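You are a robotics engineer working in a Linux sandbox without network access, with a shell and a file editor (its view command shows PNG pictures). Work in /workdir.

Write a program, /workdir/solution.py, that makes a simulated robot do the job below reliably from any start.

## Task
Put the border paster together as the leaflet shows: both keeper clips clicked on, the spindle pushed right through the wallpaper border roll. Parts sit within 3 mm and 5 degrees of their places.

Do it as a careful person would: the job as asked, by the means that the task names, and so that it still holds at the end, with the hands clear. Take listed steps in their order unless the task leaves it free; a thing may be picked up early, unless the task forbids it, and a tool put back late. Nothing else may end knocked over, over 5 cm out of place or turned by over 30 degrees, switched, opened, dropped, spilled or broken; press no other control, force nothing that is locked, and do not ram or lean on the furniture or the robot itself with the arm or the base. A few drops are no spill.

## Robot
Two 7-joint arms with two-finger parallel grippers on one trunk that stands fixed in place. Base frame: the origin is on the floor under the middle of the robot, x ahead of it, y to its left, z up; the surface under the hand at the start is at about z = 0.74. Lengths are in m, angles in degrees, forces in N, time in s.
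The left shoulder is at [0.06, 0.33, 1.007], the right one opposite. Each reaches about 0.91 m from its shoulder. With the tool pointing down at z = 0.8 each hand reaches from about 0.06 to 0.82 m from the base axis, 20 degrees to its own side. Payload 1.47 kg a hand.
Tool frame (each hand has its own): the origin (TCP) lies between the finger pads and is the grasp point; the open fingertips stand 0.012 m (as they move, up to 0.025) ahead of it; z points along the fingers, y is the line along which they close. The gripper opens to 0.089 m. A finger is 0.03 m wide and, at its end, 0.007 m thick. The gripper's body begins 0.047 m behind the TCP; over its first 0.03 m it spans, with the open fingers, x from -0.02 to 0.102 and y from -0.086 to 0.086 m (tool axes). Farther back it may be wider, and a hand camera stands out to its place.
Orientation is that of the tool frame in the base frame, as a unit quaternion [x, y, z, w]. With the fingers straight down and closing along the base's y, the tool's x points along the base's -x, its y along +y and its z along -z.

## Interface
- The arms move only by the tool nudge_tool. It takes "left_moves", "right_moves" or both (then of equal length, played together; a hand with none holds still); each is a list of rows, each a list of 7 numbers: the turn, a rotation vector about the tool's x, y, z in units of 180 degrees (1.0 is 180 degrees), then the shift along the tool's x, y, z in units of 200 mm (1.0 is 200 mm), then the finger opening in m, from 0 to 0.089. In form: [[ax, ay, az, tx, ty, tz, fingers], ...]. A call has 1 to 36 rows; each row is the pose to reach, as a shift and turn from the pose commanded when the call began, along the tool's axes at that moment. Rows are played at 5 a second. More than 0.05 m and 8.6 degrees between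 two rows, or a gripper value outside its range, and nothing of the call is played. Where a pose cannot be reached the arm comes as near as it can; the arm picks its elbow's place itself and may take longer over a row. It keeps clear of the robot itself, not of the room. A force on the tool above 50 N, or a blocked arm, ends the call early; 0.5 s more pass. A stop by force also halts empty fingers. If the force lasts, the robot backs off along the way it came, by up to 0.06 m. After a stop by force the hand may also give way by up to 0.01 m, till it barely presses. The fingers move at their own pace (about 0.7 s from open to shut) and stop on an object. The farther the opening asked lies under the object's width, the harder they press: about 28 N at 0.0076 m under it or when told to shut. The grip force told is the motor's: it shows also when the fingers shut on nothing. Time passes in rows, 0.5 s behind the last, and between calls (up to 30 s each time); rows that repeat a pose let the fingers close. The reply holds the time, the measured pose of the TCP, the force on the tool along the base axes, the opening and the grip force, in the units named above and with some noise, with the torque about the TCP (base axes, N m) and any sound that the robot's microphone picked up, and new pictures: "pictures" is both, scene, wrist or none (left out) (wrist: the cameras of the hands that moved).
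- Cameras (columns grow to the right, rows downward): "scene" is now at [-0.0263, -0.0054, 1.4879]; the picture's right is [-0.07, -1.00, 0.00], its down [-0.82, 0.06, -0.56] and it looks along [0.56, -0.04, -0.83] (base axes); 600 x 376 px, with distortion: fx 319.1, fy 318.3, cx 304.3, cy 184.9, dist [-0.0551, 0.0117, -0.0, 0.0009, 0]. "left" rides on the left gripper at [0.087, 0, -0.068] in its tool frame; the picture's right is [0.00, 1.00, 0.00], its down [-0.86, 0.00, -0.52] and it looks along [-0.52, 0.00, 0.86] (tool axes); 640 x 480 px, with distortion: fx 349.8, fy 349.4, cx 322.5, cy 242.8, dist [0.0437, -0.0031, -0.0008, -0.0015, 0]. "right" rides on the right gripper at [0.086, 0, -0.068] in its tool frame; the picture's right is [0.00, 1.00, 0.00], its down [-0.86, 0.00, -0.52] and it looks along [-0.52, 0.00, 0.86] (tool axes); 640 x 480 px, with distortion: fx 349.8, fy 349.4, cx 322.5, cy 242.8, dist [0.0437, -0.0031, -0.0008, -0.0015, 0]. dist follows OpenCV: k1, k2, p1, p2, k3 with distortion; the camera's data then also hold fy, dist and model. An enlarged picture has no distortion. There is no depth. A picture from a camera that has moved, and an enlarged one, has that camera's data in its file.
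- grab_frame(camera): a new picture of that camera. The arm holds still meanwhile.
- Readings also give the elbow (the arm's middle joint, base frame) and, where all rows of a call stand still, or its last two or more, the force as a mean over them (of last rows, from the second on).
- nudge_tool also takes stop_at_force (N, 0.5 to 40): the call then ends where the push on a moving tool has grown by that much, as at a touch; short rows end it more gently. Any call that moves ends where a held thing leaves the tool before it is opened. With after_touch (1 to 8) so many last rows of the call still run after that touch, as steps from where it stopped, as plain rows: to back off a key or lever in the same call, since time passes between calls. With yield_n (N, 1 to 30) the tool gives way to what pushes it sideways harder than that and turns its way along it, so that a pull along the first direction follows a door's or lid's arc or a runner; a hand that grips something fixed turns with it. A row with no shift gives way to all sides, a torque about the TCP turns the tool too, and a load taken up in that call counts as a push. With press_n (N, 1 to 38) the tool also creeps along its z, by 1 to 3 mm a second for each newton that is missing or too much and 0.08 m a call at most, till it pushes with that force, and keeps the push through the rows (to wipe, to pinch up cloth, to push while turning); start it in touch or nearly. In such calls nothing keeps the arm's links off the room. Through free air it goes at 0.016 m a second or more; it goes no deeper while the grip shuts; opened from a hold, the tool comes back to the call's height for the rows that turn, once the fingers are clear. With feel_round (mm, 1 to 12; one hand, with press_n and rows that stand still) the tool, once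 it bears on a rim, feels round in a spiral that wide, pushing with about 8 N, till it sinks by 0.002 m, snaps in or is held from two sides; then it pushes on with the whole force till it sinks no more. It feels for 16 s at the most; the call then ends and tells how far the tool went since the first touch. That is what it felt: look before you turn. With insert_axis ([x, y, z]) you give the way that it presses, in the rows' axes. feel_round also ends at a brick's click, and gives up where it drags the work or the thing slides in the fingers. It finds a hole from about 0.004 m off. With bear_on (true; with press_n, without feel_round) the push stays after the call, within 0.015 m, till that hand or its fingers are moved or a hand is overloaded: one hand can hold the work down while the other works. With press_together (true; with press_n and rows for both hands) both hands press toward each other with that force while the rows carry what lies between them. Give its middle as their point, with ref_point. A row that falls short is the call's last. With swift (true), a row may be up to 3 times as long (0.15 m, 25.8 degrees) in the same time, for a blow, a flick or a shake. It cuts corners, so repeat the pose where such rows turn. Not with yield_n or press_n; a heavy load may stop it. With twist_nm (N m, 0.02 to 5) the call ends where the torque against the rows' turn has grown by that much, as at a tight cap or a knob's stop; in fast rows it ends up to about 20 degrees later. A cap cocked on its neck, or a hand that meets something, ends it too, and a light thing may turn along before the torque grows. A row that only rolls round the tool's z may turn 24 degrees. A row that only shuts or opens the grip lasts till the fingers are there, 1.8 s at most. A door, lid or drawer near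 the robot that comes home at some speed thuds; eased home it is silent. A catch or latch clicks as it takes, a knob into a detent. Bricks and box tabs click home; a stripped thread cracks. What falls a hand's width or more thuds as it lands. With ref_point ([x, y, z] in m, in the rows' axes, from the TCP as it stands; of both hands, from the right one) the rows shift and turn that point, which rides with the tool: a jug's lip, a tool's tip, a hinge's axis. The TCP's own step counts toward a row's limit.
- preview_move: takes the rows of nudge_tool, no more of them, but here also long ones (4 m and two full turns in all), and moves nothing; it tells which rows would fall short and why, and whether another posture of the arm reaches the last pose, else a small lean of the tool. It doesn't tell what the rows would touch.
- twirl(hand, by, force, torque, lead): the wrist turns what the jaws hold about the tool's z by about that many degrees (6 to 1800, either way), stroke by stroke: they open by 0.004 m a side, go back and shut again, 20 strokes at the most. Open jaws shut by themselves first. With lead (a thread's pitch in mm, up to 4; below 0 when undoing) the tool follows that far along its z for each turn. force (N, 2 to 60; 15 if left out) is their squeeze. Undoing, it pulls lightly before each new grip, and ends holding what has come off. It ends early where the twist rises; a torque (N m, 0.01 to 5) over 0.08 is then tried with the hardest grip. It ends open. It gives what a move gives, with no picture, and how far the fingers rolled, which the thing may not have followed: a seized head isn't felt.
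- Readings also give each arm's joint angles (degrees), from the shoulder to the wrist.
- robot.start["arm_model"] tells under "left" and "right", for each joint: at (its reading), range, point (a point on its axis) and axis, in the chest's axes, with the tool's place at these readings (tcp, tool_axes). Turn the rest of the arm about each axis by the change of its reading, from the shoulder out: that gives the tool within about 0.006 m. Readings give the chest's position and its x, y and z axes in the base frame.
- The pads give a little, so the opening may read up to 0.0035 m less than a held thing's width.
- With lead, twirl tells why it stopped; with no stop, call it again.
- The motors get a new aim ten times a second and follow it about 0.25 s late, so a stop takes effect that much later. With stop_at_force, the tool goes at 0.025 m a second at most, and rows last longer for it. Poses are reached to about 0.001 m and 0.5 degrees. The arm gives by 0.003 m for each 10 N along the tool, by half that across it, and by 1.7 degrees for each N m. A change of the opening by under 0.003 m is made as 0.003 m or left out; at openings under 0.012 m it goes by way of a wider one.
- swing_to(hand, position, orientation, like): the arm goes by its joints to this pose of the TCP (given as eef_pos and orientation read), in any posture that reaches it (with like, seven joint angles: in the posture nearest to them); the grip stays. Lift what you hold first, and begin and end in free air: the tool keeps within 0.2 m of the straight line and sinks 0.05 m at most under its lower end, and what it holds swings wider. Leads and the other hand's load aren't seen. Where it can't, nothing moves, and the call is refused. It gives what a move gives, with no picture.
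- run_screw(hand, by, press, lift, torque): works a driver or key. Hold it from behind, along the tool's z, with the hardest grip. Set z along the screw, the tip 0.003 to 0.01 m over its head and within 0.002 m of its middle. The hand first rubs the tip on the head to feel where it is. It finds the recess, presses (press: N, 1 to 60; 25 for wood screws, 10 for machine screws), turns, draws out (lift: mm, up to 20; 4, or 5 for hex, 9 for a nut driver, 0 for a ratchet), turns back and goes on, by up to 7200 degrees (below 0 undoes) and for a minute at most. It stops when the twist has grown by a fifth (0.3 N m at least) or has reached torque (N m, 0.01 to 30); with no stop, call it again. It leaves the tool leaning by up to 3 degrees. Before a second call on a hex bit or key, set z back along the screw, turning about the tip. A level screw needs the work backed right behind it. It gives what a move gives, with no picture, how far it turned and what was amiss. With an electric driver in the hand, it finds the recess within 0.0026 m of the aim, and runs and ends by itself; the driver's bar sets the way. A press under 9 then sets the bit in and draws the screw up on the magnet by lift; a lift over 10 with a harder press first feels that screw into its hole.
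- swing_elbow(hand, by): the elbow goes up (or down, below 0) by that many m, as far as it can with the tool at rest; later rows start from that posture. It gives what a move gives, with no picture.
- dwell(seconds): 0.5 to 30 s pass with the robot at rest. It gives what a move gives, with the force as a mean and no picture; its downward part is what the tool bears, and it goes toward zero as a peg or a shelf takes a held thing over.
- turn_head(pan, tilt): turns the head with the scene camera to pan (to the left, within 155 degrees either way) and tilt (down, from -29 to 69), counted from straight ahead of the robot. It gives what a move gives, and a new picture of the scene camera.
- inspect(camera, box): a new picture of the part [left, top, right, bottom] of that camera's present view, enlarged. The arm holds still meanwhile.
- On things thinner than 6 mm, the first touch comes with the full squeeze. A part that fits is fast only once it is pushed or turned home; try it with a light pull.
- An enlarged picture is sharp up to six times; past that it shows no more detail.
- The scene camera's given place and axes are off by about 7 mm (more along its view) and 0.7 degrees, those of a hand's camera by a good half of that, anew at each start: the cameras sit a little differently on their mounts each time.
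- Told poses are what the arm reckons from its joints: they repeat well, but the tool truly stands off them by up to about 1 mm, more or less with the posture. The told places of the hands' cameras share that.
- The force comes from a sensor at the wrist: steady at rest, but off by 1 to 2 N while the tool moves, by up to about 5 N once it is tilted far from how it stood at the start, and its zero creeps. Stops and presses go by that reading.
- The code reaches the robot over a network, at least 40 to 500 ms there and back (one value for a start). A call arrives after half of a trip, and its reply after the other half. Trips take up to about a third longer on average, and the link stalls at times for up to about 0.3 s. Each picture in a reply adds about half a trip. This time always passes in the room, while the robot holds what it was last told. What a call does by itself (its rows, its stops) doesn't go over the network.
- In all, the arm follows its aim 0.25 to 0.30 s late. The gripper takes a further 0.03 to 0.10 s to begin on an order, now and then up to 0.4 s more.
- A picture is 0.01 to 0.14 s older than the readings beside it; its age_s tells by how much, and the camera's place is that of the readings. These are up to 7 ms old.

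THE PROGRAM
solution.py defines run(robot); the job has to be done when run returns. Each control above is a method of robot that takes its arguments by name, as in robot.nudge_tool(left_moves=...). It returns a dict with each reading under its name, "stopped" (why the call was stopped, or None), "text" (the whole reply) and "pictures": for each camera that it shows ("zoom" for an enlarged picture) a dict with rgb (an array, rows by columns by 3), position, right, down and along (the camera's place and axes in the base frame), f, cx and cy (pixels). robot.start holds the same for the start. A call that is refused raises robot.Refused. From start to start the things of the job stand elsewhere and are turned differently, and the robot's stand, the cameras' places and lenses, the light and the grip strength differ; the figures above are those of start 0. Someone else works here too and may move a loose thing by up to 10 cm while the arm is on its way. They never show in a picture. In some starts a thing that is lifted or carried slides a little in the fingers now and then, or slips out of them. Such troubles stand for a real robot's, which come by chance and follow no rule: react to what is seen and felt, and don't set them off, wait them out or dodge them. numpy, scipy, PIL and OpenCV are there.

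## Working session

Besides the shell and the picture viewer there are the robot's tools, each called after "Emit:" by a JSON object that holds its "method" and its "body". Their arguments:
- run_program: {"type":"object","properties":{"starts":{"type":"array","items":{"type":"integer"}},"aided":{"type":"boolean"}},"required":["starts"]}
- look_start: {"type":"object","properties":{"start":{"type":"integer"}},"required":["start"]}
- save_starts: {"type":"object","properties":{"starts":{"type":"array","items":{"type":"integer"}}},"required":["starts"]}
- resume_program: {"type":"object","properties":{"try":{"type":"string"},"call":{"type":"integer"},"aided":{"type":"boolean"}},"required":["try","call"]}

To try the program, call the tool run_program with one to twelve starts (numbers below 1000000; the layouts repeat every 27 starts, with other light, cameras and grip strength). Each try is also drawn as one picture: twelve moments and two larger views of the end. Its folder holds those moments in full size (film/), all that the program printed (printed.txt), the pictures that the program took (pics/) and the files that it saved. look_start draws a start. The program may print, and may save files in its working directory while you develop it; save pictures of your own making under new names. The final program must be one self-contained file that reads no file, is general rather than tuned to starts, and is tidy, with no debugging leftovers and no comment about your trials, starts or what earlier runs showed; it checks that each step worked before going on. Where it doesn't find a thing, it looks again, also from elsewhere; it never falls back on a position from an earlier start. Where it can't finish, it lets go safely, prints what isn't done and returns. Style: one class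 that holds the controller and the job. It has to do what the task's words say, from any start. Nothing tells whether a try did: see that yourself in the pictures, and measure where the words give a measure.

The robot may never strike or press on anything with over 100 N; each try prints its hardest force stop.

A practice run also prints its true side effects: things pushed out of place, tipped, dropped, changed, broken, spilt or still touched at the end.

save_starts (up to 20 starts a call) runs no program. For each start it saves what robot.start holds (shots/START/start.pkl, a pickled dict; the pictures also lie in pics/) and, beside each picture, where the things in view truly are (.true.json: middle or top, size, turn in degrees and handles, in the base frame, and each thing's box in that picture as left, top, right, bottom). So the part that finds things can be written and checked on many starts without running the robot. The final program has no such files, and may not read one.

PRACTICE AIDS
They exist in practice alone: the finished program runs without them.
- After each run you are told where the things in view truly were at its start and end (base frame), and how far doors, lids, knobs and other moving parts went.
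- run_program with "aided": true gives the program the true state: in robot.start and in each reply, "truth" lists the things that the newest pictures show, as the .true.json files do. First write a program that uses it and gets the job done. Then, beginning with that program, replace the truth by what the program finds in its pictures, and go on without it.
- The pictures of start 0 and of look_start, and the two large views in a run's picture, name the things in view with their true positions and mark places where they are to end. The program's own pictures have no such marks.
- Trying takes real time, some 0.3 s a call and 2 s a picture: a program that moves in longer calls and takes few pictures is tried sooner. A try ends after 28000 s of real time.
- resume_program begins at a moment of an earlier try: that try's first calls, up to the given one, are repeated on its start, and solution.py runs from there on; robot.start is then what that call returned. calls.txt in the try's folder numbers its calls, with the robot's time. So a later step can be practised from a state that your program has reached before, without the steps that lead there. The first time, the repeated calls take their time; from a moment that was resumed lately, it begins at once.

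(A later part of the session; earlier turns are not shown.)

```bash
cd /workdir && sed -n 1,380p dev/p6_job.py
```

```text
# ---------------------------------------------------------------- the job

class PasterJob:
    """Drives the robot through the leaflet's steps. A setback is raised as a RuntimeError."""

    def __init__(self, robot):
        self.robot = robot
        self.state = robot.start
        self.kinds = make_kinds()
        self.roster = {kind.name + suffix: kind for kind in self.kinds.values()
                       for suffix in ([""] if kind.count == 1 else [" 1", " 2"])}
        chest = np.array(self.state["chest position"])
        self.arms = {hand: make_arm(self.state["arm_model"][hand], chest) for hand in HANDS}
        self.aims = {hand: self.tool(hand) for hand in HANDS}
        self.openings = dict.fromkeys(HANDS, WIDE_OPEN)
        self.mounts = dict.fromkeys(HANDS, CAMERA_MOUNT)
        self.table = 0.74
        self.things = {}
        self.held = None
        self.active = None
        self.worktop = None
        self.barred = []
        self.refuted = []

    # ------------------------------------------------------------ readings

    def tool(self, hand):
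        pose = shift(*self.state[hand + "_eef_pos"])
        pose[:3, :3] = Rotation.from_quat(self.state[hand + "_orientation"]).as_matrix()
        return pose

    def joints(self, hand):
        return np.array(self.state[hand + "_joint angles"])

    def opening(self, hand):
        return self.state[hand + "_opening"]

    @property
    def frame(self):
        return self.things["frame"]

    # ------------------------------------------------------------ moving

    def play(self, hand, poses, **options):
        """Plays tool poses as rows. Returns whether they ran to the end."""
        for first in range(0, len(poses), 36):
            batch, start = poses[first:first + 36], self.aims[hand]
            rows = [[*(untwist(inverse(start) @ pose) / ([np.pi] * 3 + [0.2] * 3)), self.openings[hand]] for pose in batch]
            self.state = self.robot.nudge_tool(**{hand + "_moves": np.array(rows).tolist()}, **options)
            self.aims[hand] = batch[-1]
            if self.state["stopped"]:
                # The commanded pose stays on the rows' line, as far along as the tool got.
                line = [start] + [pose for a, b in zip([start] + batch, batch) for pose in between(a, b, 0.3 * MM)]
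                self.aims[hand] = min(line, key=lambda pose: gap_between(pose, self.tool(hand)))
            self.check_held()
            if self.state["stopped"]:
                return False
        return True

    def glide(self, hand, pose, step=0.03):
        """A straight move through free air."""
        self.play(hand, between(self.aims[hand], pose, step))
        if gap_between(self.tool(hand), pose) > 4 * MM:
            self.aims[hand] = self.tool(hand)
            raise RuntimeError("the arm did not get to its pose")

    def feel_to(self, hand, *poses, step=4 * MM, force=6):
        """Moves through the poses until something pushes back. Returns how far the tool is short of the last."""
        starts = (self.aims[hand],) + poses
        self.play(hand, [pose for a, b in zip(starts, poses) for pose in between(a, b, step)], stop_at_force=force)
        return np.linalg.norm((self.tool(hand) - poses[-1])[:3, 3])

    def feel_round(self, hand, force):
        """Lets the held part feel for its opening in a small spiral, and presses it down."""
        self.play(hand, [self.aims[hand]] * 12, press_n=force, feel_round=3, insert_axis=(-self.aims[hand][2, :3]).tolist())
        self.aims[hand] = self.tool(hand)

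    def ease(self, hand):
        """Takes the push off a hand that bears down on something."""
        self.play(hand, [raised(self.aims[hand], (self.tool(hand) - self.aims[hand])[2, 3])])

    def set_opening(self, hand, opening):
        self.openings[hand] = float(np.clip(opening, 0, WIDE_OPEN))
        self.play(hand, [self.aims[hand]] * 2)

    def check_held(self):
        if self.held and self.opening(self.held.hand) < self.held.pinch.width - 5 * MM:
            name = self.held.name
            self.things[name].pose = self.tool(self.held.hand) @ self.held.grip
            self.things[name].lost = True
            self.held = None
            raise RuntimeError(f"the {name} slipped out of the fingers")

    def cloud(self, but=()):
        """Points on all that stands about."""
        but = list(but) + ([self.held.name] if self.held else [])
        points = [apply(thing.pose, thing.kind.shape.skin) for name, thing in self.things.items() if name not in but]
        return np.vstack(points + [np.zeros((0, 3))])

    def room(self, tool, boxes, cloud):
        """The least gap between a hand's boxes and the table or the cloud."""
        return min(lowest(boxes, tool) - self.table, room_in(boxes, nearby(tool, cloud)))

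    def path_room(self, hand, tools, cloud):
        """The least gap round the hand and its load along these tool poses."""
        boxes = hand_boxes(self.opening(hand), self.opening(hand))
        rooms = [self.room(tool, boxes, cloud) for tool in tools]
        if self.held and self.held.hand == hand:
            bounds = self.things[self.held.name].kind.shape.bounds
            rooms += [min(room_in(bounds, apply(inverse(tool @ self.held.grip), cloud)),
                          lowest(bounds, tool @ self.held.grip) - self.table) for tool in tools]
        return min(rooms)

    def swing_is_clear(self, hand, start, end, cloud):
        shares = np.linspace(0, 1, 3 + int(np.abs(end - start).max() / 5))
        tools = [arm_chain(self.arms[hand], start + (end - start) * share)[0] for share in shares]
        heights = [tool[2, 3] for tool in tools]
        return min(heights) > min(heights[0], heights[-1]) - 0.04 and self.path_room(hand, tools, cloud) > 12 * MM

    def swing(self, hand, pose, joints):
        try:
            self.state = self.robot.swing_to(hand=hand, position=pose[:3, 3].tolist(), like=joints.tolist(),
                                             orientation=Rotation.from_matrix(pose[:3, :3]).as_quat().tolist())
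        except self.robot.Refused:
            return False
        arrived = gap_between(self.tool(hand), pose) < 3 * MM
        self.aims[hand] = pose if arrived else self.tool(hand)
        self.check_held()
        return arrived

    def routes(self, hand, goal, joints):
        """Yields ways to the goal, the lowest first, as (pose, joint angles): up, across by swings, and down."""
        arm, start = self.arms[hand], self.aims[hand]
        for detour in (False, True):
            for height in self.table + np.array([0, 0.1, 0.14, 0.17, 0.2, 0.24, 0.29, 0.35]):
                ends = [raised(pose, max(0, height - pose[2, 3])) for pose in (start, goal)]
                near = [self.joints(hand) if ends[0] is start or height <= start[2, 3] else
                        posture(arm, ends[0], self.joints(hand)), posture(arm, ends[1], joints)]
                if near[0] is None or near[1] is None:
                    continue
                stops = list(zip(ends, near))
                if detour:
                    middle = np.r_[(near[0][0] + near[0][2] + near[1][0] + near[1][2]) / 2, 0, 0, 115, 0, 65,
                                   (near[0][6] + near[1][6]) / 2]
                    pose = arm_chain(arm, middle)[0]
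                    pose = raised(pose, max(height, min(start[2, 3], goal[2, 3])) - pose[2, 3])
                    stops.insert(1, (pose, posture(arm, pose, middle)))
                if stops[1][1] is not None:
                    yield stops

    def travel(self, hand, goal, joints=None):
        """Brings a hand to a pose in free air, clear of all that is known."""
        if self.active not in (None, hand):
            self.park(self.active)
        self.active = hand
        cloud = self.cloud()
        if gap_between(self.aims[hand], goal) < 0.04 and self.path_room(hand, between(self.aims[hand], goal, 0.01), cloud) > 0:
            return self.glide(hand, goal)
        for stops in self.routes(hand, goal, joints):
            if all(self.swing_is_clear(hand, a[1], b[1], cloud) for a, b in zip(stops, stops[1:])):
                if stops[0][0][2, 3] > self.aims[hand][2, 3] + 1 * MM:
                    self.glide(hand, stops[0][0], 0.02)
                if all(self.swing(hand, *stop) for stop in stops[1:]):
                    if stops[-1][0][2, 3] > goal[2, 3] + 1 * MM:
                        self.glide(hand, goal, 0.02)
                    return None
                break
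        self.barred.append((hand, goal))
        raise RuntimeError("found no way for the arm")

    def park(self, hand):
        side = np.sign(self.arms[hand].points[0, 1])
        self.active = hand
        self.travel(hand, shift(0.36, side * 0.6, self.table + 0.3) @ turn("z", 180 + side * 42) @ DOWN)
        self.active = None

    # ------------------------------------------------------------ seeing

    def look(self, hand):
        """A picture from a hand's camera, with the fingers as screens."""
        picture = self.robot.grab_frame(camera=hand)["pictures"][hand]
        # The camera's axes are told to more digits than the tool's.
        tool = at(told_pose(picture) @ inverse(CAMERA_MOUNT), self.state[hand + "_eef_pos"])
        view = make_view(picture, tool @ self.mounts[hand], ROUGH if self.mounts[hand] is CAMERA_MOUNT else SHARP)
        view.tool = tool
        view.screens = [(finger_model(self.opening(hand)), tool), (link_model(self.opening(hand)), tool)]
        if self.held and self.held.hand == hand:
            self.things[self.held.name].pose = tool @ self.held.grip
        return view

    def look_at(self, target, bearing, slope, distance, hands=None):
        """A picture of the target from about that side, or None if no arm can get there."""
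        if hands is None:
            hands = sorted(HANDS, key=lambda hand: abs(self.arms[hand].points[0, 1] - target[1]) - 0.3 * (hand == self.active))
        cloud = self.cloud()
        for aside, steeper, hand in itertools.product((0, 25, -25, 50, -50), (0, 12, -12), hands):
            pose = camera_pose(np.array(target), bearing + aside, slope + steeper, distance)
            if posture(self.arms[hand], pose) is not None and self.path_room(hand, [pose], cloud) > 0.03:
                try:
                    self.travel(hand, pose)
                except RuntimeError:
                    continue
                return self.look(hand)
        return None

    def others(self, name):
        return [thing for key, thing in self.things.items() if key != name and not thing.lost]

    def loose(self):
        return [thing for name, thing in self.things.items()
                if thing.place is None and not (self.held and self.held.name == name)]

    def unfound(self):
        return [name for name in self.roster if name not in self.things or self.things[name].lost]

    def move_frame_to(self, pose):
        self.frame.pose = pose
        for thing in self.things.values():
            if thing.place is not None:
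                thing.pose = pose @ thing.place

    def remeasure(self, view, thing):
        """Fits a loose thing anew. Returns whether the picture shows it where it was."""
        others = self.others(thing.name)
        fit = settle([view], thing.kind, thing.pose, self.table, others, (4 if thing.view.doubt == SHARP else 10) * MM)
        worth = merit(view, thing.kind, fit, unexplained(view, others))
        if worth < 0:
            return False
        if thing.kind.round and view.doubt == thing.view.doubt == SHARP:
            both = settle([view, thing.view], thing.kind, fit.pose, self.table, others, 2 * MM)
            fit = both if both.share > 0.85 * fit.share else fit
        thing.pose, thing.view, thing.lost = fit.pose, view, False
        if thing.name == "frame":
            self.move_frame_to(fit.pose)
        return True

    def discover(self, views, names, wanted=None):
        """Searches pictures for things. The best finds come first, as they may explain what others seemed to be."""
        while True:
            finds, taken = [], []
            for name, view in itertools.product({self.roster[name].name: name for name in self.unfound()[::-1]
                                                 if name in names}.values(), views):
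                kind = self.roster[name]
                fit = find(view, kind, self.table, self.others(name), name == wanted)
                if fit:
                    doubts = sum(sort is kind and np.linalg.norm((pose - fit.pose)[:3, 3]) < 0.03 for sort, pose in self.refuted)
                    thing = SimpleNamespace(name=name, kind=kind, pose=fit.pose, view=view, lost=False, place=None)
                    finds.append((fit.merit - 0.15 * doubts, thing))
            for _, thing in sorted(finds, key=lambda found: -found[0]):
                if all(np.linalg.norm((thing.pose - other.pose)[:3, 3]) > max(thing.kind.shape.radius, other.kind.shape.radius)
                       for other in taken) and thing.name in self.unfound():
                    self.things[thing.name] = thing
                    if thing.name == "frame":
                        self.move_frame_to(thing.pose)
                taken.append(thing)
            if not finds:
                return

    def observe(self, view, wanted=None):
        """Brings the loose things in a picture up to date, and looks in it for those that are missing."""
        for thing in self.loose():
            shown = share_shown(view, thing.kind.shape, thing.pose, self.others(thing.name))
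            if (shown > 0.5 or thing.name == wanted) and not self.remeasure(view, thing):
                if not thing.lost and (shown > 0.8 or thing.name == wanted):
                    thing.lost = True
                    self.refuted.append((thing.kind, thing.pose))
        self.discover([view], self.roster, wanted)

    def search(self, name):
        """Looks for a thing where it was last seen, then all over the table and from other sides."""
        middle = self.frame.pose[:2, 3] if "frame" in self.things else np.array([0.5, 0.0])
        start = self.things[name].pose[:2, 3] if name in self.things else middle
        spots = [middle + aside for aside in itertools.product((-0.11, 0.11), (-0.44, -0.22, 0, 0.22, 0.44))]
        spots = [start] + sorted(spots, key=lambda spot: np.linalg.norm(spot - start))
        for part in (spots[:1], spots[1:]):
            for (bearing, slope), spot in itertools.product(((180, 75), (80, 60), (-80, 60)), part):
                if name not in self.unfound():
                    return
                view = self.look_at([*spot, self.table], bearing, slope, 0.32)
                if view is not None:
                    self.observe(view, name)
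        if name in self.unfound():
            raise RuntimeError(f"the {name} is nowhere to be seen")

    def find_frame(self):
        """Finds the frame and the leaflet behind it with the head camera, the arms out of its way."""
        for hand in HANDS:
            self.glide(hand, raised(self.aims[hand], max(0, self.table + 0.33 - self.aims[hand][2, 3])))
            self.park(hand)
        pan, tilt = self.state["head pan, tilt"]
        for more_pan, more_tilt in ((0, 0), (0, -12), (25, -5), (-25, -5)):
            if {"frame", "leaflet"} & set(self.unfound()):
                picture = self.robot.turn_head(pan=pan + more_pan, tilt=tilt + more_tilt)["pictures"]["scene"]
                self.discover([make_view(picture, told_pose(picture), ROUGH)], ("frame", "leaflet"))
        self.search("frame")

    def calibrate(self, hand):
        """Finds how a camera sits on its hand, from views of the frame and of the fingers."""
        sightings = []
        for bearing, slope in ((-100, 55), (100, 55), (180, 85), (50, 70), (-50, 70), (180, 55)):
            view = self.look_at(self.frame.pose[:3, 3] + [0, 0, 0.04], bearing, slope, 0.27, [hand]) if len(sightings) < 4 else None
            if view is not None:
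                self.observe_frame(view)
                fit = fit_edges([view], self.frame.kind.shape, self.frame.pose, [0.7 * DEG] * 3 + [8 * MM] * 3, 6 * MM)
                if fit.share > 0.5:
                    sightings.append((view, inverse(view.pose) @ fit.pose))
        if len(sightings) < 3:
            raise RuntimeError("the frame is not where it was seen")
        self.mounts[hand], pose = solve_mount(sightings, self.frame.pose)
        self.table = pose[2, 3]
        self.move_frame_to(pose)

    def observe_frame(self, view):
        self.frame.lost = not self.remeasure(view, self.frame)
        self.discover([view], ["frame"])

    def survey(self):
        """Looks over the table from above and notes where things may be set down."""
        views = [self.look_at(self.frame.pose[:3, 3] + [ahead, aside, 0], 180, 80, 0.42)
                 for ahead, aside in ((-0.02, 0.32), (0.02, 0.08), (-0.06, -0.14), (0.02, -0.36))]
        views = [view for view in views if view is not None]
        self.discover(views, ["rest"])
        self.discover(views, self.roster)
        for name, kind in self.roster.items():
            if kind.pinches:
                self.search(name)
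        corners = [apply(thing.pose, thing.kind.shape.corners)[:, :2] for thing in self.things.values() if thing.name != "pot"]
        self.worktop = ConvexHull(np.vstack(corners)).equations

    # ------------------------------------------------------------ planning

    def stance(self, hand, tools, pinch, gaps, cloud):
        """Cost, finger gap and joint angles for working at the first of these tool poses, or None."""
        if any(other == hand and gap_between(pose, at(tools[0], pose[:3, 3])) < 0.01
               and np.linalg.norm((pose - tools[0])[:2, 3]) < 0.02 for other, pose in self.barred):
            return None
        for rank, gap in enumerate(gaps):
            boxes, room = hand_boxes(min(pinch.width + gap, WIDE_OPEN), pinch.width), np.inf
            if lowest(boxes, tools[0]) < self.table:
                return None
            if rank == 0:
                joints = posture(self.arms[hand], tools[0])
                if joints is None or leeway(self.arms[hand], solve_joints(self.arms[hand], tools[-1], joints)) < 7:
                    return None
            for tool in tools:
                room = min(room, room_in(boxes, nearby(tool, cloud)))
                if room < 0:
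                    break
            if room >= 0:
                cost = rank + max(0, 3 - room / MM) / 3 + max(0, 25 - leeway(self.arms[hand], joints)) / 15
                return SimpleNamespace(cost=cost + (abs(joints[4]) > 100), gap=gap, joints=joints, tool=tools[0])
        return None

    def best_stance(self, hand, poses, way, grip, pinch, gaps, cloud):
        """The cheapest stance for a grip among a thing's (cost, pose) choices; way makes the poses it passes."""
        best = None
        for cost, pose in poses:
            if best is None or cost < best.cost:
                found = self.stance(hand, [passed @ inverse(grip) for passed in way(pose)], pinch, gaps, cloud)
                if found and (best is None or found.cost + cost < best.cost):
                    best, found.pose, found.cost = found, pose, found.cost + cost
        return best

    def way_up(self, pose):
        top = max(0.07, self.table + 0.135 - pose[2, 3])
        return [raised(pose, by) for by in (0, 0.02, 0.045, top)]

    def way_out(self, pose):
        out = [pose @ shift(x=by) for by in np.linspace(0, SPINDLE_RUN, 8)]
        return out + self.way_up(out[-1])[1:]

    def is_covered(self, thing, but=()):
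        """Whether another loose part lies over the thing."""
        points = apply(thing.pose, thing.kind.shape.skin[::3])
        return any(hidden(thing.pose[:3, 3] + [0, 0, 10], points, other.kind.shape, other.pose, 1.5 * MM).any()
                   for other in self.loose() if other.kind.pinches and other.name not in ("frame", thing.name, *but)
                   and other.pose[2, 3] > thing.pose[2, 3] + 5 * MM)
```

```bash
cd /workdir && sed -n 380,740p dev/p6_job.py
```

```text
    def picks(self, thing, but=()):
        """Yields the ways to pick a thing up, those with the plainest grips first."""
        if self.is_covered(thing, but):
            return
        cloud, starts = self.cloud([thing.name, *but]), leans(thing.kind, thing.pose)
        cloud = cloud[np.linalg.norm(cloud[:, :2] - thing.pose[:2, 3], axis=1) < 0.35]
        for (cost, pinch, grip), hand in itertools.product(grips(thing.kind, starts[0][1]), HANDS):
            pick = self.best_stance(hand, starts, self.way_up, grip, pinch, PICK_GAPS, cloud)
            if pick:
                yield SimpleNamespace(cost=cost, hand=hand, name=thing.name, pinch=pinch, grip=grip, pick=pick)

    def plan(self, thing, goals, way):
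        """The best hand and grip to take a thing to one of the goals, (cost, pose) each; or None."""
        cloud, best = self.cloud([thing.name]), None
        for plan in self.picks(thing) if goals else ():
            if best and plan.cost > best.cost:
                break
            plan.cost += plan.pick.cost + 0.4 * (plan.hand != self.active)
            if best is None or plan.cost < best.cost:
                plan.put = self.best_stance(plan.hand, goals, way, plan.grip, plan.pinch, PUT_GAPS, cloud)
                if plan.put and (best is None or plan.cost + plan.put.cost < best.cost):
                    best, plan.cost = plan, plan.cost + plan.put.cost
        return best

    def goals_in_frame(self, kind, place):
        """The poses in which a part is at its place, and the way that it comes there."""
        pose = self.frame.pose @ place
        goals = sorted((choice for twin in kind.twins for choice in leans(kind, pose @ twin)), key=lambda goal: goal[0])
        if kind.name != "spindle":
            return goals, self.way_up
        cloud = self.cloud([name for name, thing in self.things.items()
                            if thing.place is not None or name in ("frame", "spindle", "roll")])
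        lane = np.array([[(0, -1, -15), (101 + SPINDLE_RUN / MM + 8, 17, 200)]]) * MM
        return goals if room_in(lane, apply(inverse(pose), cloud)) > 0 else [], self.way_out

    def plan_fitting(self, thing, place):
        plan = self.plan(thing, *self.goals_in_frame(thing.kind, place))
        if plan:
            plan.place = inverse(self.frame.pose) @ plan.put.pose
        return plan

    def has_access(self, kind, place):
        """Whether a hand could bring such a part to its place, with the frame where it stands."""
        goals, way = self.goals_in_frame(kind, place)
        cloud = self.cloud([thing.name for thing in self.loose() if thing.kind is kind])
        return bool(goals) and any(self.best_stance(hand, goals, way, grip, pinch, PUT_GAPS, cloud)
                                   for cost, pinch, grip in grips(kind, goals[0][1]) if cost < 5 for hand in HANDS)

    def on_worktop(self, points):
        return (points[:, :2] @ self.worktop[:, :2].T + self.worktop[:, 2]).max() < 0

    def free_poses(self, thing, lie):
        """Poses to set a thing down in, the handiest first: in the rest's notches, then on open spots of the table."""
        shape, poses = thing.kind.shape, []
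        if REST_AXLE_Z * MM in thing.kind.axle_heights and "rest" in self.things:
            cloud = cKDTree(self.cloud([thing.name, "rest"]))
            for y, yaw in itertools.product(REST_NOTCHES, (0, 180)):
                pose = self.things["rest"].pose @ shift(0, y * MM, REST_AXLE_Z * MM) @ turn("z", yaw)
                pose = pose @ shift(x=8 * MM * (thing.name == "spindle"))
                if cloud.query(apply(pose, shape.skin[::5]))[0].min() > 6 * MM:
                    poses.append(pose)
        cloud, spots = cKDTree(self.cloud([thing.name])[:, :2]), []
        for x, y, yaw in itertools.product(np.arange(-0.24, 0.2, 0.03), np.arange(-0.48, 0.49, 0.03), range(0, 360, 90)):
            pose = shift(x, y) @ shift(*self.frame.pose[:2, 3]) @ turn("z", heading(self.frame.pose[:, 0]) + yaw) @ lie
            if self.on_worktop(apply(pose, shape.bounds[0] + np.sign(shape.bounds[0]) * 0.015)):
                room = cloud.query(apply(pose, shape.skin[::len(shape.skin) // 30])[:, :2])[0].min()
                reach = min(abs(np.linalg.norm((pose[:3, 3] - arm.points[0])[:2]) - 0.45) for arm in self.arms.values())
                if room > 0.025:
                    spots.append((max(0, 0.085 - room) * 5 + reach + np.linalg.norm((pose - thing.pose)[:2, 3]) / 2, pose))
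        for _, pose in sorted(spots, key=lambda spot: spot[0]):
            if len(poses) < 24 and all(gap_between(pose, other) > 0.08 for other in poses):
                poses.append(pose)
        return poses

    def helpful_pose(self, thing, lie, helps):
        """A pose to set a thing down in, such that helps() holds afterwards; or None."""
        start = thing.pose
        for pose in self.free_poses(thing, lie) if next(self.picks(thing), None) else ():
            thing.pose = pose
            is_helpful = helps()
            thing.pose = start
            if is_helpful and self.plan(thing, leans(thing.kind, pose), self.way_up):
                return pose
        return None

    # ------------------------------------------------------------ handling

    def take(self, name, planner):
        """Grips a thing by the plan that the planner makes from a close look. Returns that plan."""
        plan = planner(self.things[name])
        for _ in range(4):
            if plan is None:
                raise RuntimeError(f"found no way to take the {name}")
            hand = plan.hand
            self.travel(hand, raised(plan.pick.tool, 0.07), plan.pick.joints)
            self.set_opening(hand, plan.pinch.width + plan.pick.gap)
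            self.observe(self.look(hand), name)
            if self.things[name].lost:
                raise RuntimeError(f"the {name} is not where it was seen")
            plan = planner(self.things[name])
            if plan and plan.hand == hand and gap_between(raised(plan.pick.tool, 0.07), self.aims[hand]) < 0.03:
                break
        else:
            raise RuntimeError(f"cannot get a steady look at the {name}")
        self.openings[hand] = min(plan.pinch.width + plan.pick.gap, WIDE_OPEN)
        self.glide(hand, raised(plan.pick.tool, 0.055))
        if self.feel_to(hand, plan.pick.tool) < 4 * MM:
            self.set_opening(hand, max(0, plan.pinch.width - 0.012))
            if -4 * MM < self.opening(hand) - plan.pinch.width < 2 * MM:
                grip = inverse(self.tool(hand)) @ plan.pick.pose
                plan.grip = at(plan.grip, [grip[0, 3], plan.grip[1, 3], grip[2, 3]])
                self.held = plan
                return plan
            self.set_opening(hand, plan.pinch.width + plan.pick.gap)
        self.glide(hand, raised(plan.pick.tool, 0.07))
        self.things[name].lost = True
        raise RuntimeError(f"the fingers missed the {name}")

    def lift(self):
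        self.glide(self.held.hand, raised(self.aims[self.held.hand], 0.04), 0.012)

    def let_go(self, gap):
        held, self.held = self.held, None
        self.things[held.name].pose = self.tool(held.hand) @ held.grip
        self.set_opening(held.hand, held.pinch.width + gap)
        self.glide(held.hand, raised(self.aims[held.hand], 0.02), 0.01)
        self.glide(held.hand, raised(self.aims[held.hand], 0.04))

    def measure_held(self):
        """Measures how the part lies in the fingers. Returns the picture."""
        held, thing = self.held, self.things[self.held.name]
        view = self.look(held.hand)
        fit = fit_held(view, thing.kind, held.grip, self.others(held.name))
        thing.pose, held.grip = fit.pose, inverse(view.tool) @ fit.pose
        return view

    def measure_frame(self, view):
        """Measures the frame in the picture that shows the part too, so that the camera's errors cancel."""
        fit = settle([view], self.frame.kind, self.frame.pose, self.table, self.others("frame"))
        if fit.share > 0.4 and fit.count > 150:
            self.move_frame_to(fit.pose)
        elif fit.count > 300:
            self.frame.lost = True
            raise RuntimeError("the frame is not where it was seen")

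    def set_down(self, pose, joints):
        """Sets the held thing down softly at a pose on the table or the rest."""
        held = self.held
        self.travel(held.hand, raised(pose, 0.04) @ inverse(held.grip), joints)
        self.measure_held()
        self.feel_to(held.hand, raised(pose, 0.025) @ inverse(held.grip), raised(pose, -0.002) @ inverse(held.grip), force=4)
        self.let_go(PUT_GAPS[0])

    def set_aside(self, thing, pose):
        plan = self.take(thing.name, lambda thing: self.plan(thing, leans(thing.kind, pose), self.way_up))
        self.lift()
        self.set_down(plan.put.pose, plan.put.joints)
        self.observe(self.look(plan.hand), thing.name)

    def held_at(self, place, up=0.0, out=0.0):
        """The tool pose that holds the part at its place in the frame, or off it."""
        return self.frame.pose @ shift(x=out, z=up) @ place @ inverse(self.held.grip)

    def is_at(self, kind, pose, place, distance, degrees):
        error = untwist(inverse(self.frame.pose @ place) @ pose)
        return np.linalg.norm(error[3:]) < distance and np.linalg.norm(error[int(kind.round):3]) < degrees * DEG

    def lower_in(self, plan):
        """Lowers the held part into its place in the frame; a clip is pressed on till it snaps."""
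        hand, thing = plan.hand, self.things[plan.name]
        lead = thing.kind.lead
        high = max(lead + 0.012, 0.115 - apply(plan.place, thing.kind.shape.corners)[:, 2].min())
        self.travel(hand, self.held_at(plan.place, high), plan.put.joints)
        self.measure_frame(self.measure_held())
        if high > lead + 0.03:
            self.feel_to(hand, self.held_at(plan.place, high - 0.01), self.held_at(plan.place, lead + 0.012), step=5 * MM)
            self.measure_frame(self.measure_held())
        for x, y in ((0, 0), (0, 0), (0.7, 0), (-0.7, 0), (0, 1.2), (0, -1.2), (1.4, 0), (-1.4, 0)):
            place, is_fast = shift(x * MM, y * MM) @ plan.place, thing.kind.name != "clip"
            short = self.feel_to(hand, self.held_at(place, lead + 0.003), self.held_at(place, -0.0015), step=3 * MM)
            if short > 6 * MM:
                self.feel_round(hand, 8 if is_fast else 20)
                is_fast |= "snap" in self.state["text"]
            elif not is_fast:
                self.feel_to(hand, self.held_at(place, -0.012), step=1.5 * MM, force=28)
                is_fast = "snap" in self.state["text"]
                self.ease(hand)
            self.measure_frame(self.measure_held())
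            is_home = self.is_at(thing.kind, thing.pose, plan.place, 2.5 * MM, 4)
            if is_home and is_fast:
                return
            if self.feel_to(hand, raised(self.aims[hand], 0.006), step=1 * MM, force=5) > 3 * MM and is_home:
                return self.ease(hand)
            self.feel_to(hand, self.held_at(plan.place, lead + 0.012), force=10)
            self.measure_frame(self.measure_held())
        raise RuntimeError(f"the {plan.name} does not go into its place")

    def push_through(self, plan):
        """Pushes the held spindle through both walls and the roll."""
        hand, thing = plan.hand, self.things[plan.name]
        self.travel(hand, self.held_at(plan.place, 0.04, SPINDLE_RUN), plan.put.joints)
        self.measure_frame(self.measure_held())
        self.feel_to(hand, self.held_at(plan.place, 0, SPINDLE_RUN), step=5 * MM)
        self.measure_frame(self.measure_held())
        knob, out = shift(x=0.095), SPINDLE_RUN - 0.006
        for pitch, yaw in ((0, 0), (0, 0), (1.3, 0), (-1.3, 0), (2.6, 0), (-2.6, 0), (0, 1), (0, -1)):
            place = at(np.eye(4), plan.place[:3, 3]) @ knob @ turn("y", pitch) @ turn("z", yaw) @ inverse(knob) @ at(plan.place, 0)
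            self.feel_to(hand, self.held_at(place, 0, out), self.held_at(place, 0, -0.001), step=3 * MM, force=5)
            self.measure_frame(self.measure_held())
            if self.is_at(thing.kind, thing.pose, plan.place, 2.5 * MM, 4):
                return
            out = min((inverse(self.frame.pose @ plan.place) @ thing.pose)[0, 3] + 0.006, SPINDLE_RUN - 0.006)
            self.feel_to(hand, self.held_at(place, 0, out + 0.006), force=8)
        self.feel_to(hand, self.held_at(plan.place, 0, SPINDLE_RUN), force=8)
        raise RuntimeError("the spindle does not go through")

    def check_fitted(self, thing, view):
        """Checks by sight that a part stays at its place; if it seems not to, from other sides too."""
        views = [view]
        for bearing in (120, -120, None):
            self.measure_frame(views[-1])
            fit = fit_edges(views, thing.kind.shape, thing.pose, [3 * DEG] * 3 + [2 * MM] * 3, 3 * MM,
                            screens_of(self.others(thing.name)))
            if fit.share > 0.4 and self.is_at(thing.kind, fit.pose, thing.place, 3 * MM, 5):
                return
            view = bearing and self.look_at(thing.pose[:3, 3], bearing, 60, 0.24)
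            views += [view] if view else []
        thing.pose, thing.place, thing.lost = fit.pose, None, True
        raise RuntimeError(f"the {thing.name} did not stay at its place")

    def fit_part(self, thing, place):
        plan = self.take(thing.name, lambda thing: self.plan_fitting(thing, place))
        self.lift()
        (self.push_through if thing.name == "spindle" else self.lower_in)(plan)
        self.let_go(plan.put.gap)
        thing.place = plan.place
        self.check_fitted(thing, self.look(plan.hand))

    # ------------------------------------------------------------ making room

    def clear_way(self, thing, place):
        """Moves the part, or one that hems it in, so that it can be fitted. Returns whether that was possible."""
        lies = resting(thing.kind, self.table, True)
        options = [(thing, lies[0], lambda: self.plan_fitting(thing, place))]
        if not next(self.picks(thing), None):
            options += [(other, resting(other.kind, self.table, False)[0], lambda: next(self.picks(thing), None))
                        for other in self.loose() if other.kind.pinches and other.name not in ("frame", thing.name)
                        and np.linalg.norm((other.pose - thing.pose)[:2, 3]) < 0.2 and next(self.picks(thing, [other.name]), None)]
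        if thing.pose[2, 2] < -0.7 and not thing.kind.round:
            options += [(thing, lie, lambda: True) for lie in lies[1:3]]
        for moved, lie, helps in options:
            pose = self.helpful_pose(moved, lie, helps)
            if pose is not None:
                self.set_aside(moved, pose)
                return True
        return False

    def plan_drag(self, pinch, path):
        """A hand and grip to drag the frame along a path given in its own axes, or None."""
        poses = [self.frame.pose @ step for step in path]
        cloud = self.cloud([name for name, thing in self.things.items() if thing.place is not None or name == "frame"])
        for (_, choice, grip), hand in itertools.product(grips(self.frame.kind, poses[0])[:12], HANDS):
            if choice is pinch:
                tools = [pose @ inverse(grip) for pose in poses]
                pick = self.stance(hand, self.way_up(tools[0]), pinch, PICK_GAPS[1:], self.cloud(["frame"]))
                joints = pick and pick.joints
                for tool in tools + self.way_up(tools[-1]):
                    if leeway(self.arms[hand], joints) < 10 or self.room(tool, hand_boxes(0.03, pinch.width), cloud) < 5 * MM:
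                        break
                    joints = solve_joints(self.arms[hand], tool, joints)
                else:
                    pick.pose = poses[0]
                    return SimpleNamespace(hand=hand, name="frame", pinch=pinch, grip=grip, pick=pick)
        return None

    def choose_drag(self, steps):
        """The shortest drag after which the places of these steps can all be got at."""
        start = self.frame.pose
        cloud = self.cloud([name for name, thing in self.things.items() if thing.place is not None or name == "frame"])
        cloud = cloud[np.linalg.norm(cloud[:, :2] - start[:2, 3], axis=1) < 0.4][::2]
        body = np.array([[(-92, -1, -10), (92, 106, 115)]]) * MM
        for pinch, path in drags(self.frame.kind):
            if self.on_worktop(apply(start @ path[-1], self.frame.kind.shape.corners)) and all(
                    room_in(body, apply(inverse(start @ step), cloud)) > 0.01 for step in path[::-1]):
                self.move_frame_to(start @ path[-1])
                is_helpful = all(self.has_access(kind, place) for kind, place in steps[::-1])
                self.move_frame_to(start)
                if is_helpful and self.plan_drag(pinch, path):
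                    return pinch, path
        raise RuntimeError("found no better spot for the frame")

    def drag_frame(self, steps):
        pinch, path = self.choose_drag(steps)
        plan = self.take("frame", lambda frame: self.plan_drag(pinch, path))
        tools = [self.frame.pose @ step @ inverse(plan.grip) for step in path]
        self.play(plan.hand, [pose for a, b in zip(tools, tools[1:]) for pose in between(a, b, 3 * MM)])
        self.move_frame_to(self.tool(plan.hand) @ plan.grip)
        self.let_go(plan.pick.gap)
        self.observe(self.look(plan.hand), "frame")

    # ------------------------------------------------------------ the steps

    def advance(self, steps):
        """Does one thing toward the first of the steps. Returns whether that step is done."""
        kind, place = steps[0]
        for name in self.unfound():
            if self.roster[name].pinches:
                self.search(name)
        # The frame is moved only when that is needed, and before the loose roll lies in it.
        ahead = steps[:2] if kind.name == "roll" else steps[:1]
        if not all(self.has_access(*step) for step in ahead):
            self.drag_frame(ahead)
            return False
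        parts = [thing for thing in self.loose() if thing.kind is kind]
        plans = [plan for plan in (self.plan_fitting(thing, place) for thing in parts) if plan]
        if plans:
            self.fit_part(self.things[min(plans, key=lambda plan: plan.cost).name], place)
        elif not any(self.clear_way(thing, place) for thing in parts):
            for thing in parts:
                thing.lost = True
            raise RuntimeError(f"found no way to take the {kind.name}")
        return bool(plans)

    def put_back(self):
        """Returns what the hand holds to where it was taken from."""
        if self.held:
            self.set_down(self.held.pick.pose, self.held.pick.joints)

    def run(self):
        self.find_frame()
        for hand in HANDS[::-1]:
            self.calibrate(hand)
        self.survey()
        self.work([(self.kinds[name], place) for name, place in make_steps()])

    def work(self, steps):
        tries = 0
        while steps and tries < 6:
            tries += 1
            try:
                self.put_back()
                if self.advance(steps):
                    steps, tries = steps[1:], 0
            except RuntimeError as setback:
                print(f"Setback: {setback}.")
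        self.put_back()
        if self.active:
            self.park(self.active)
        print("Not done: " + ", ".join(kind.name for kind, _ in steps) if steps else "The paster is put together.")


def run(robot):
    PasterJob(robot).run()
```

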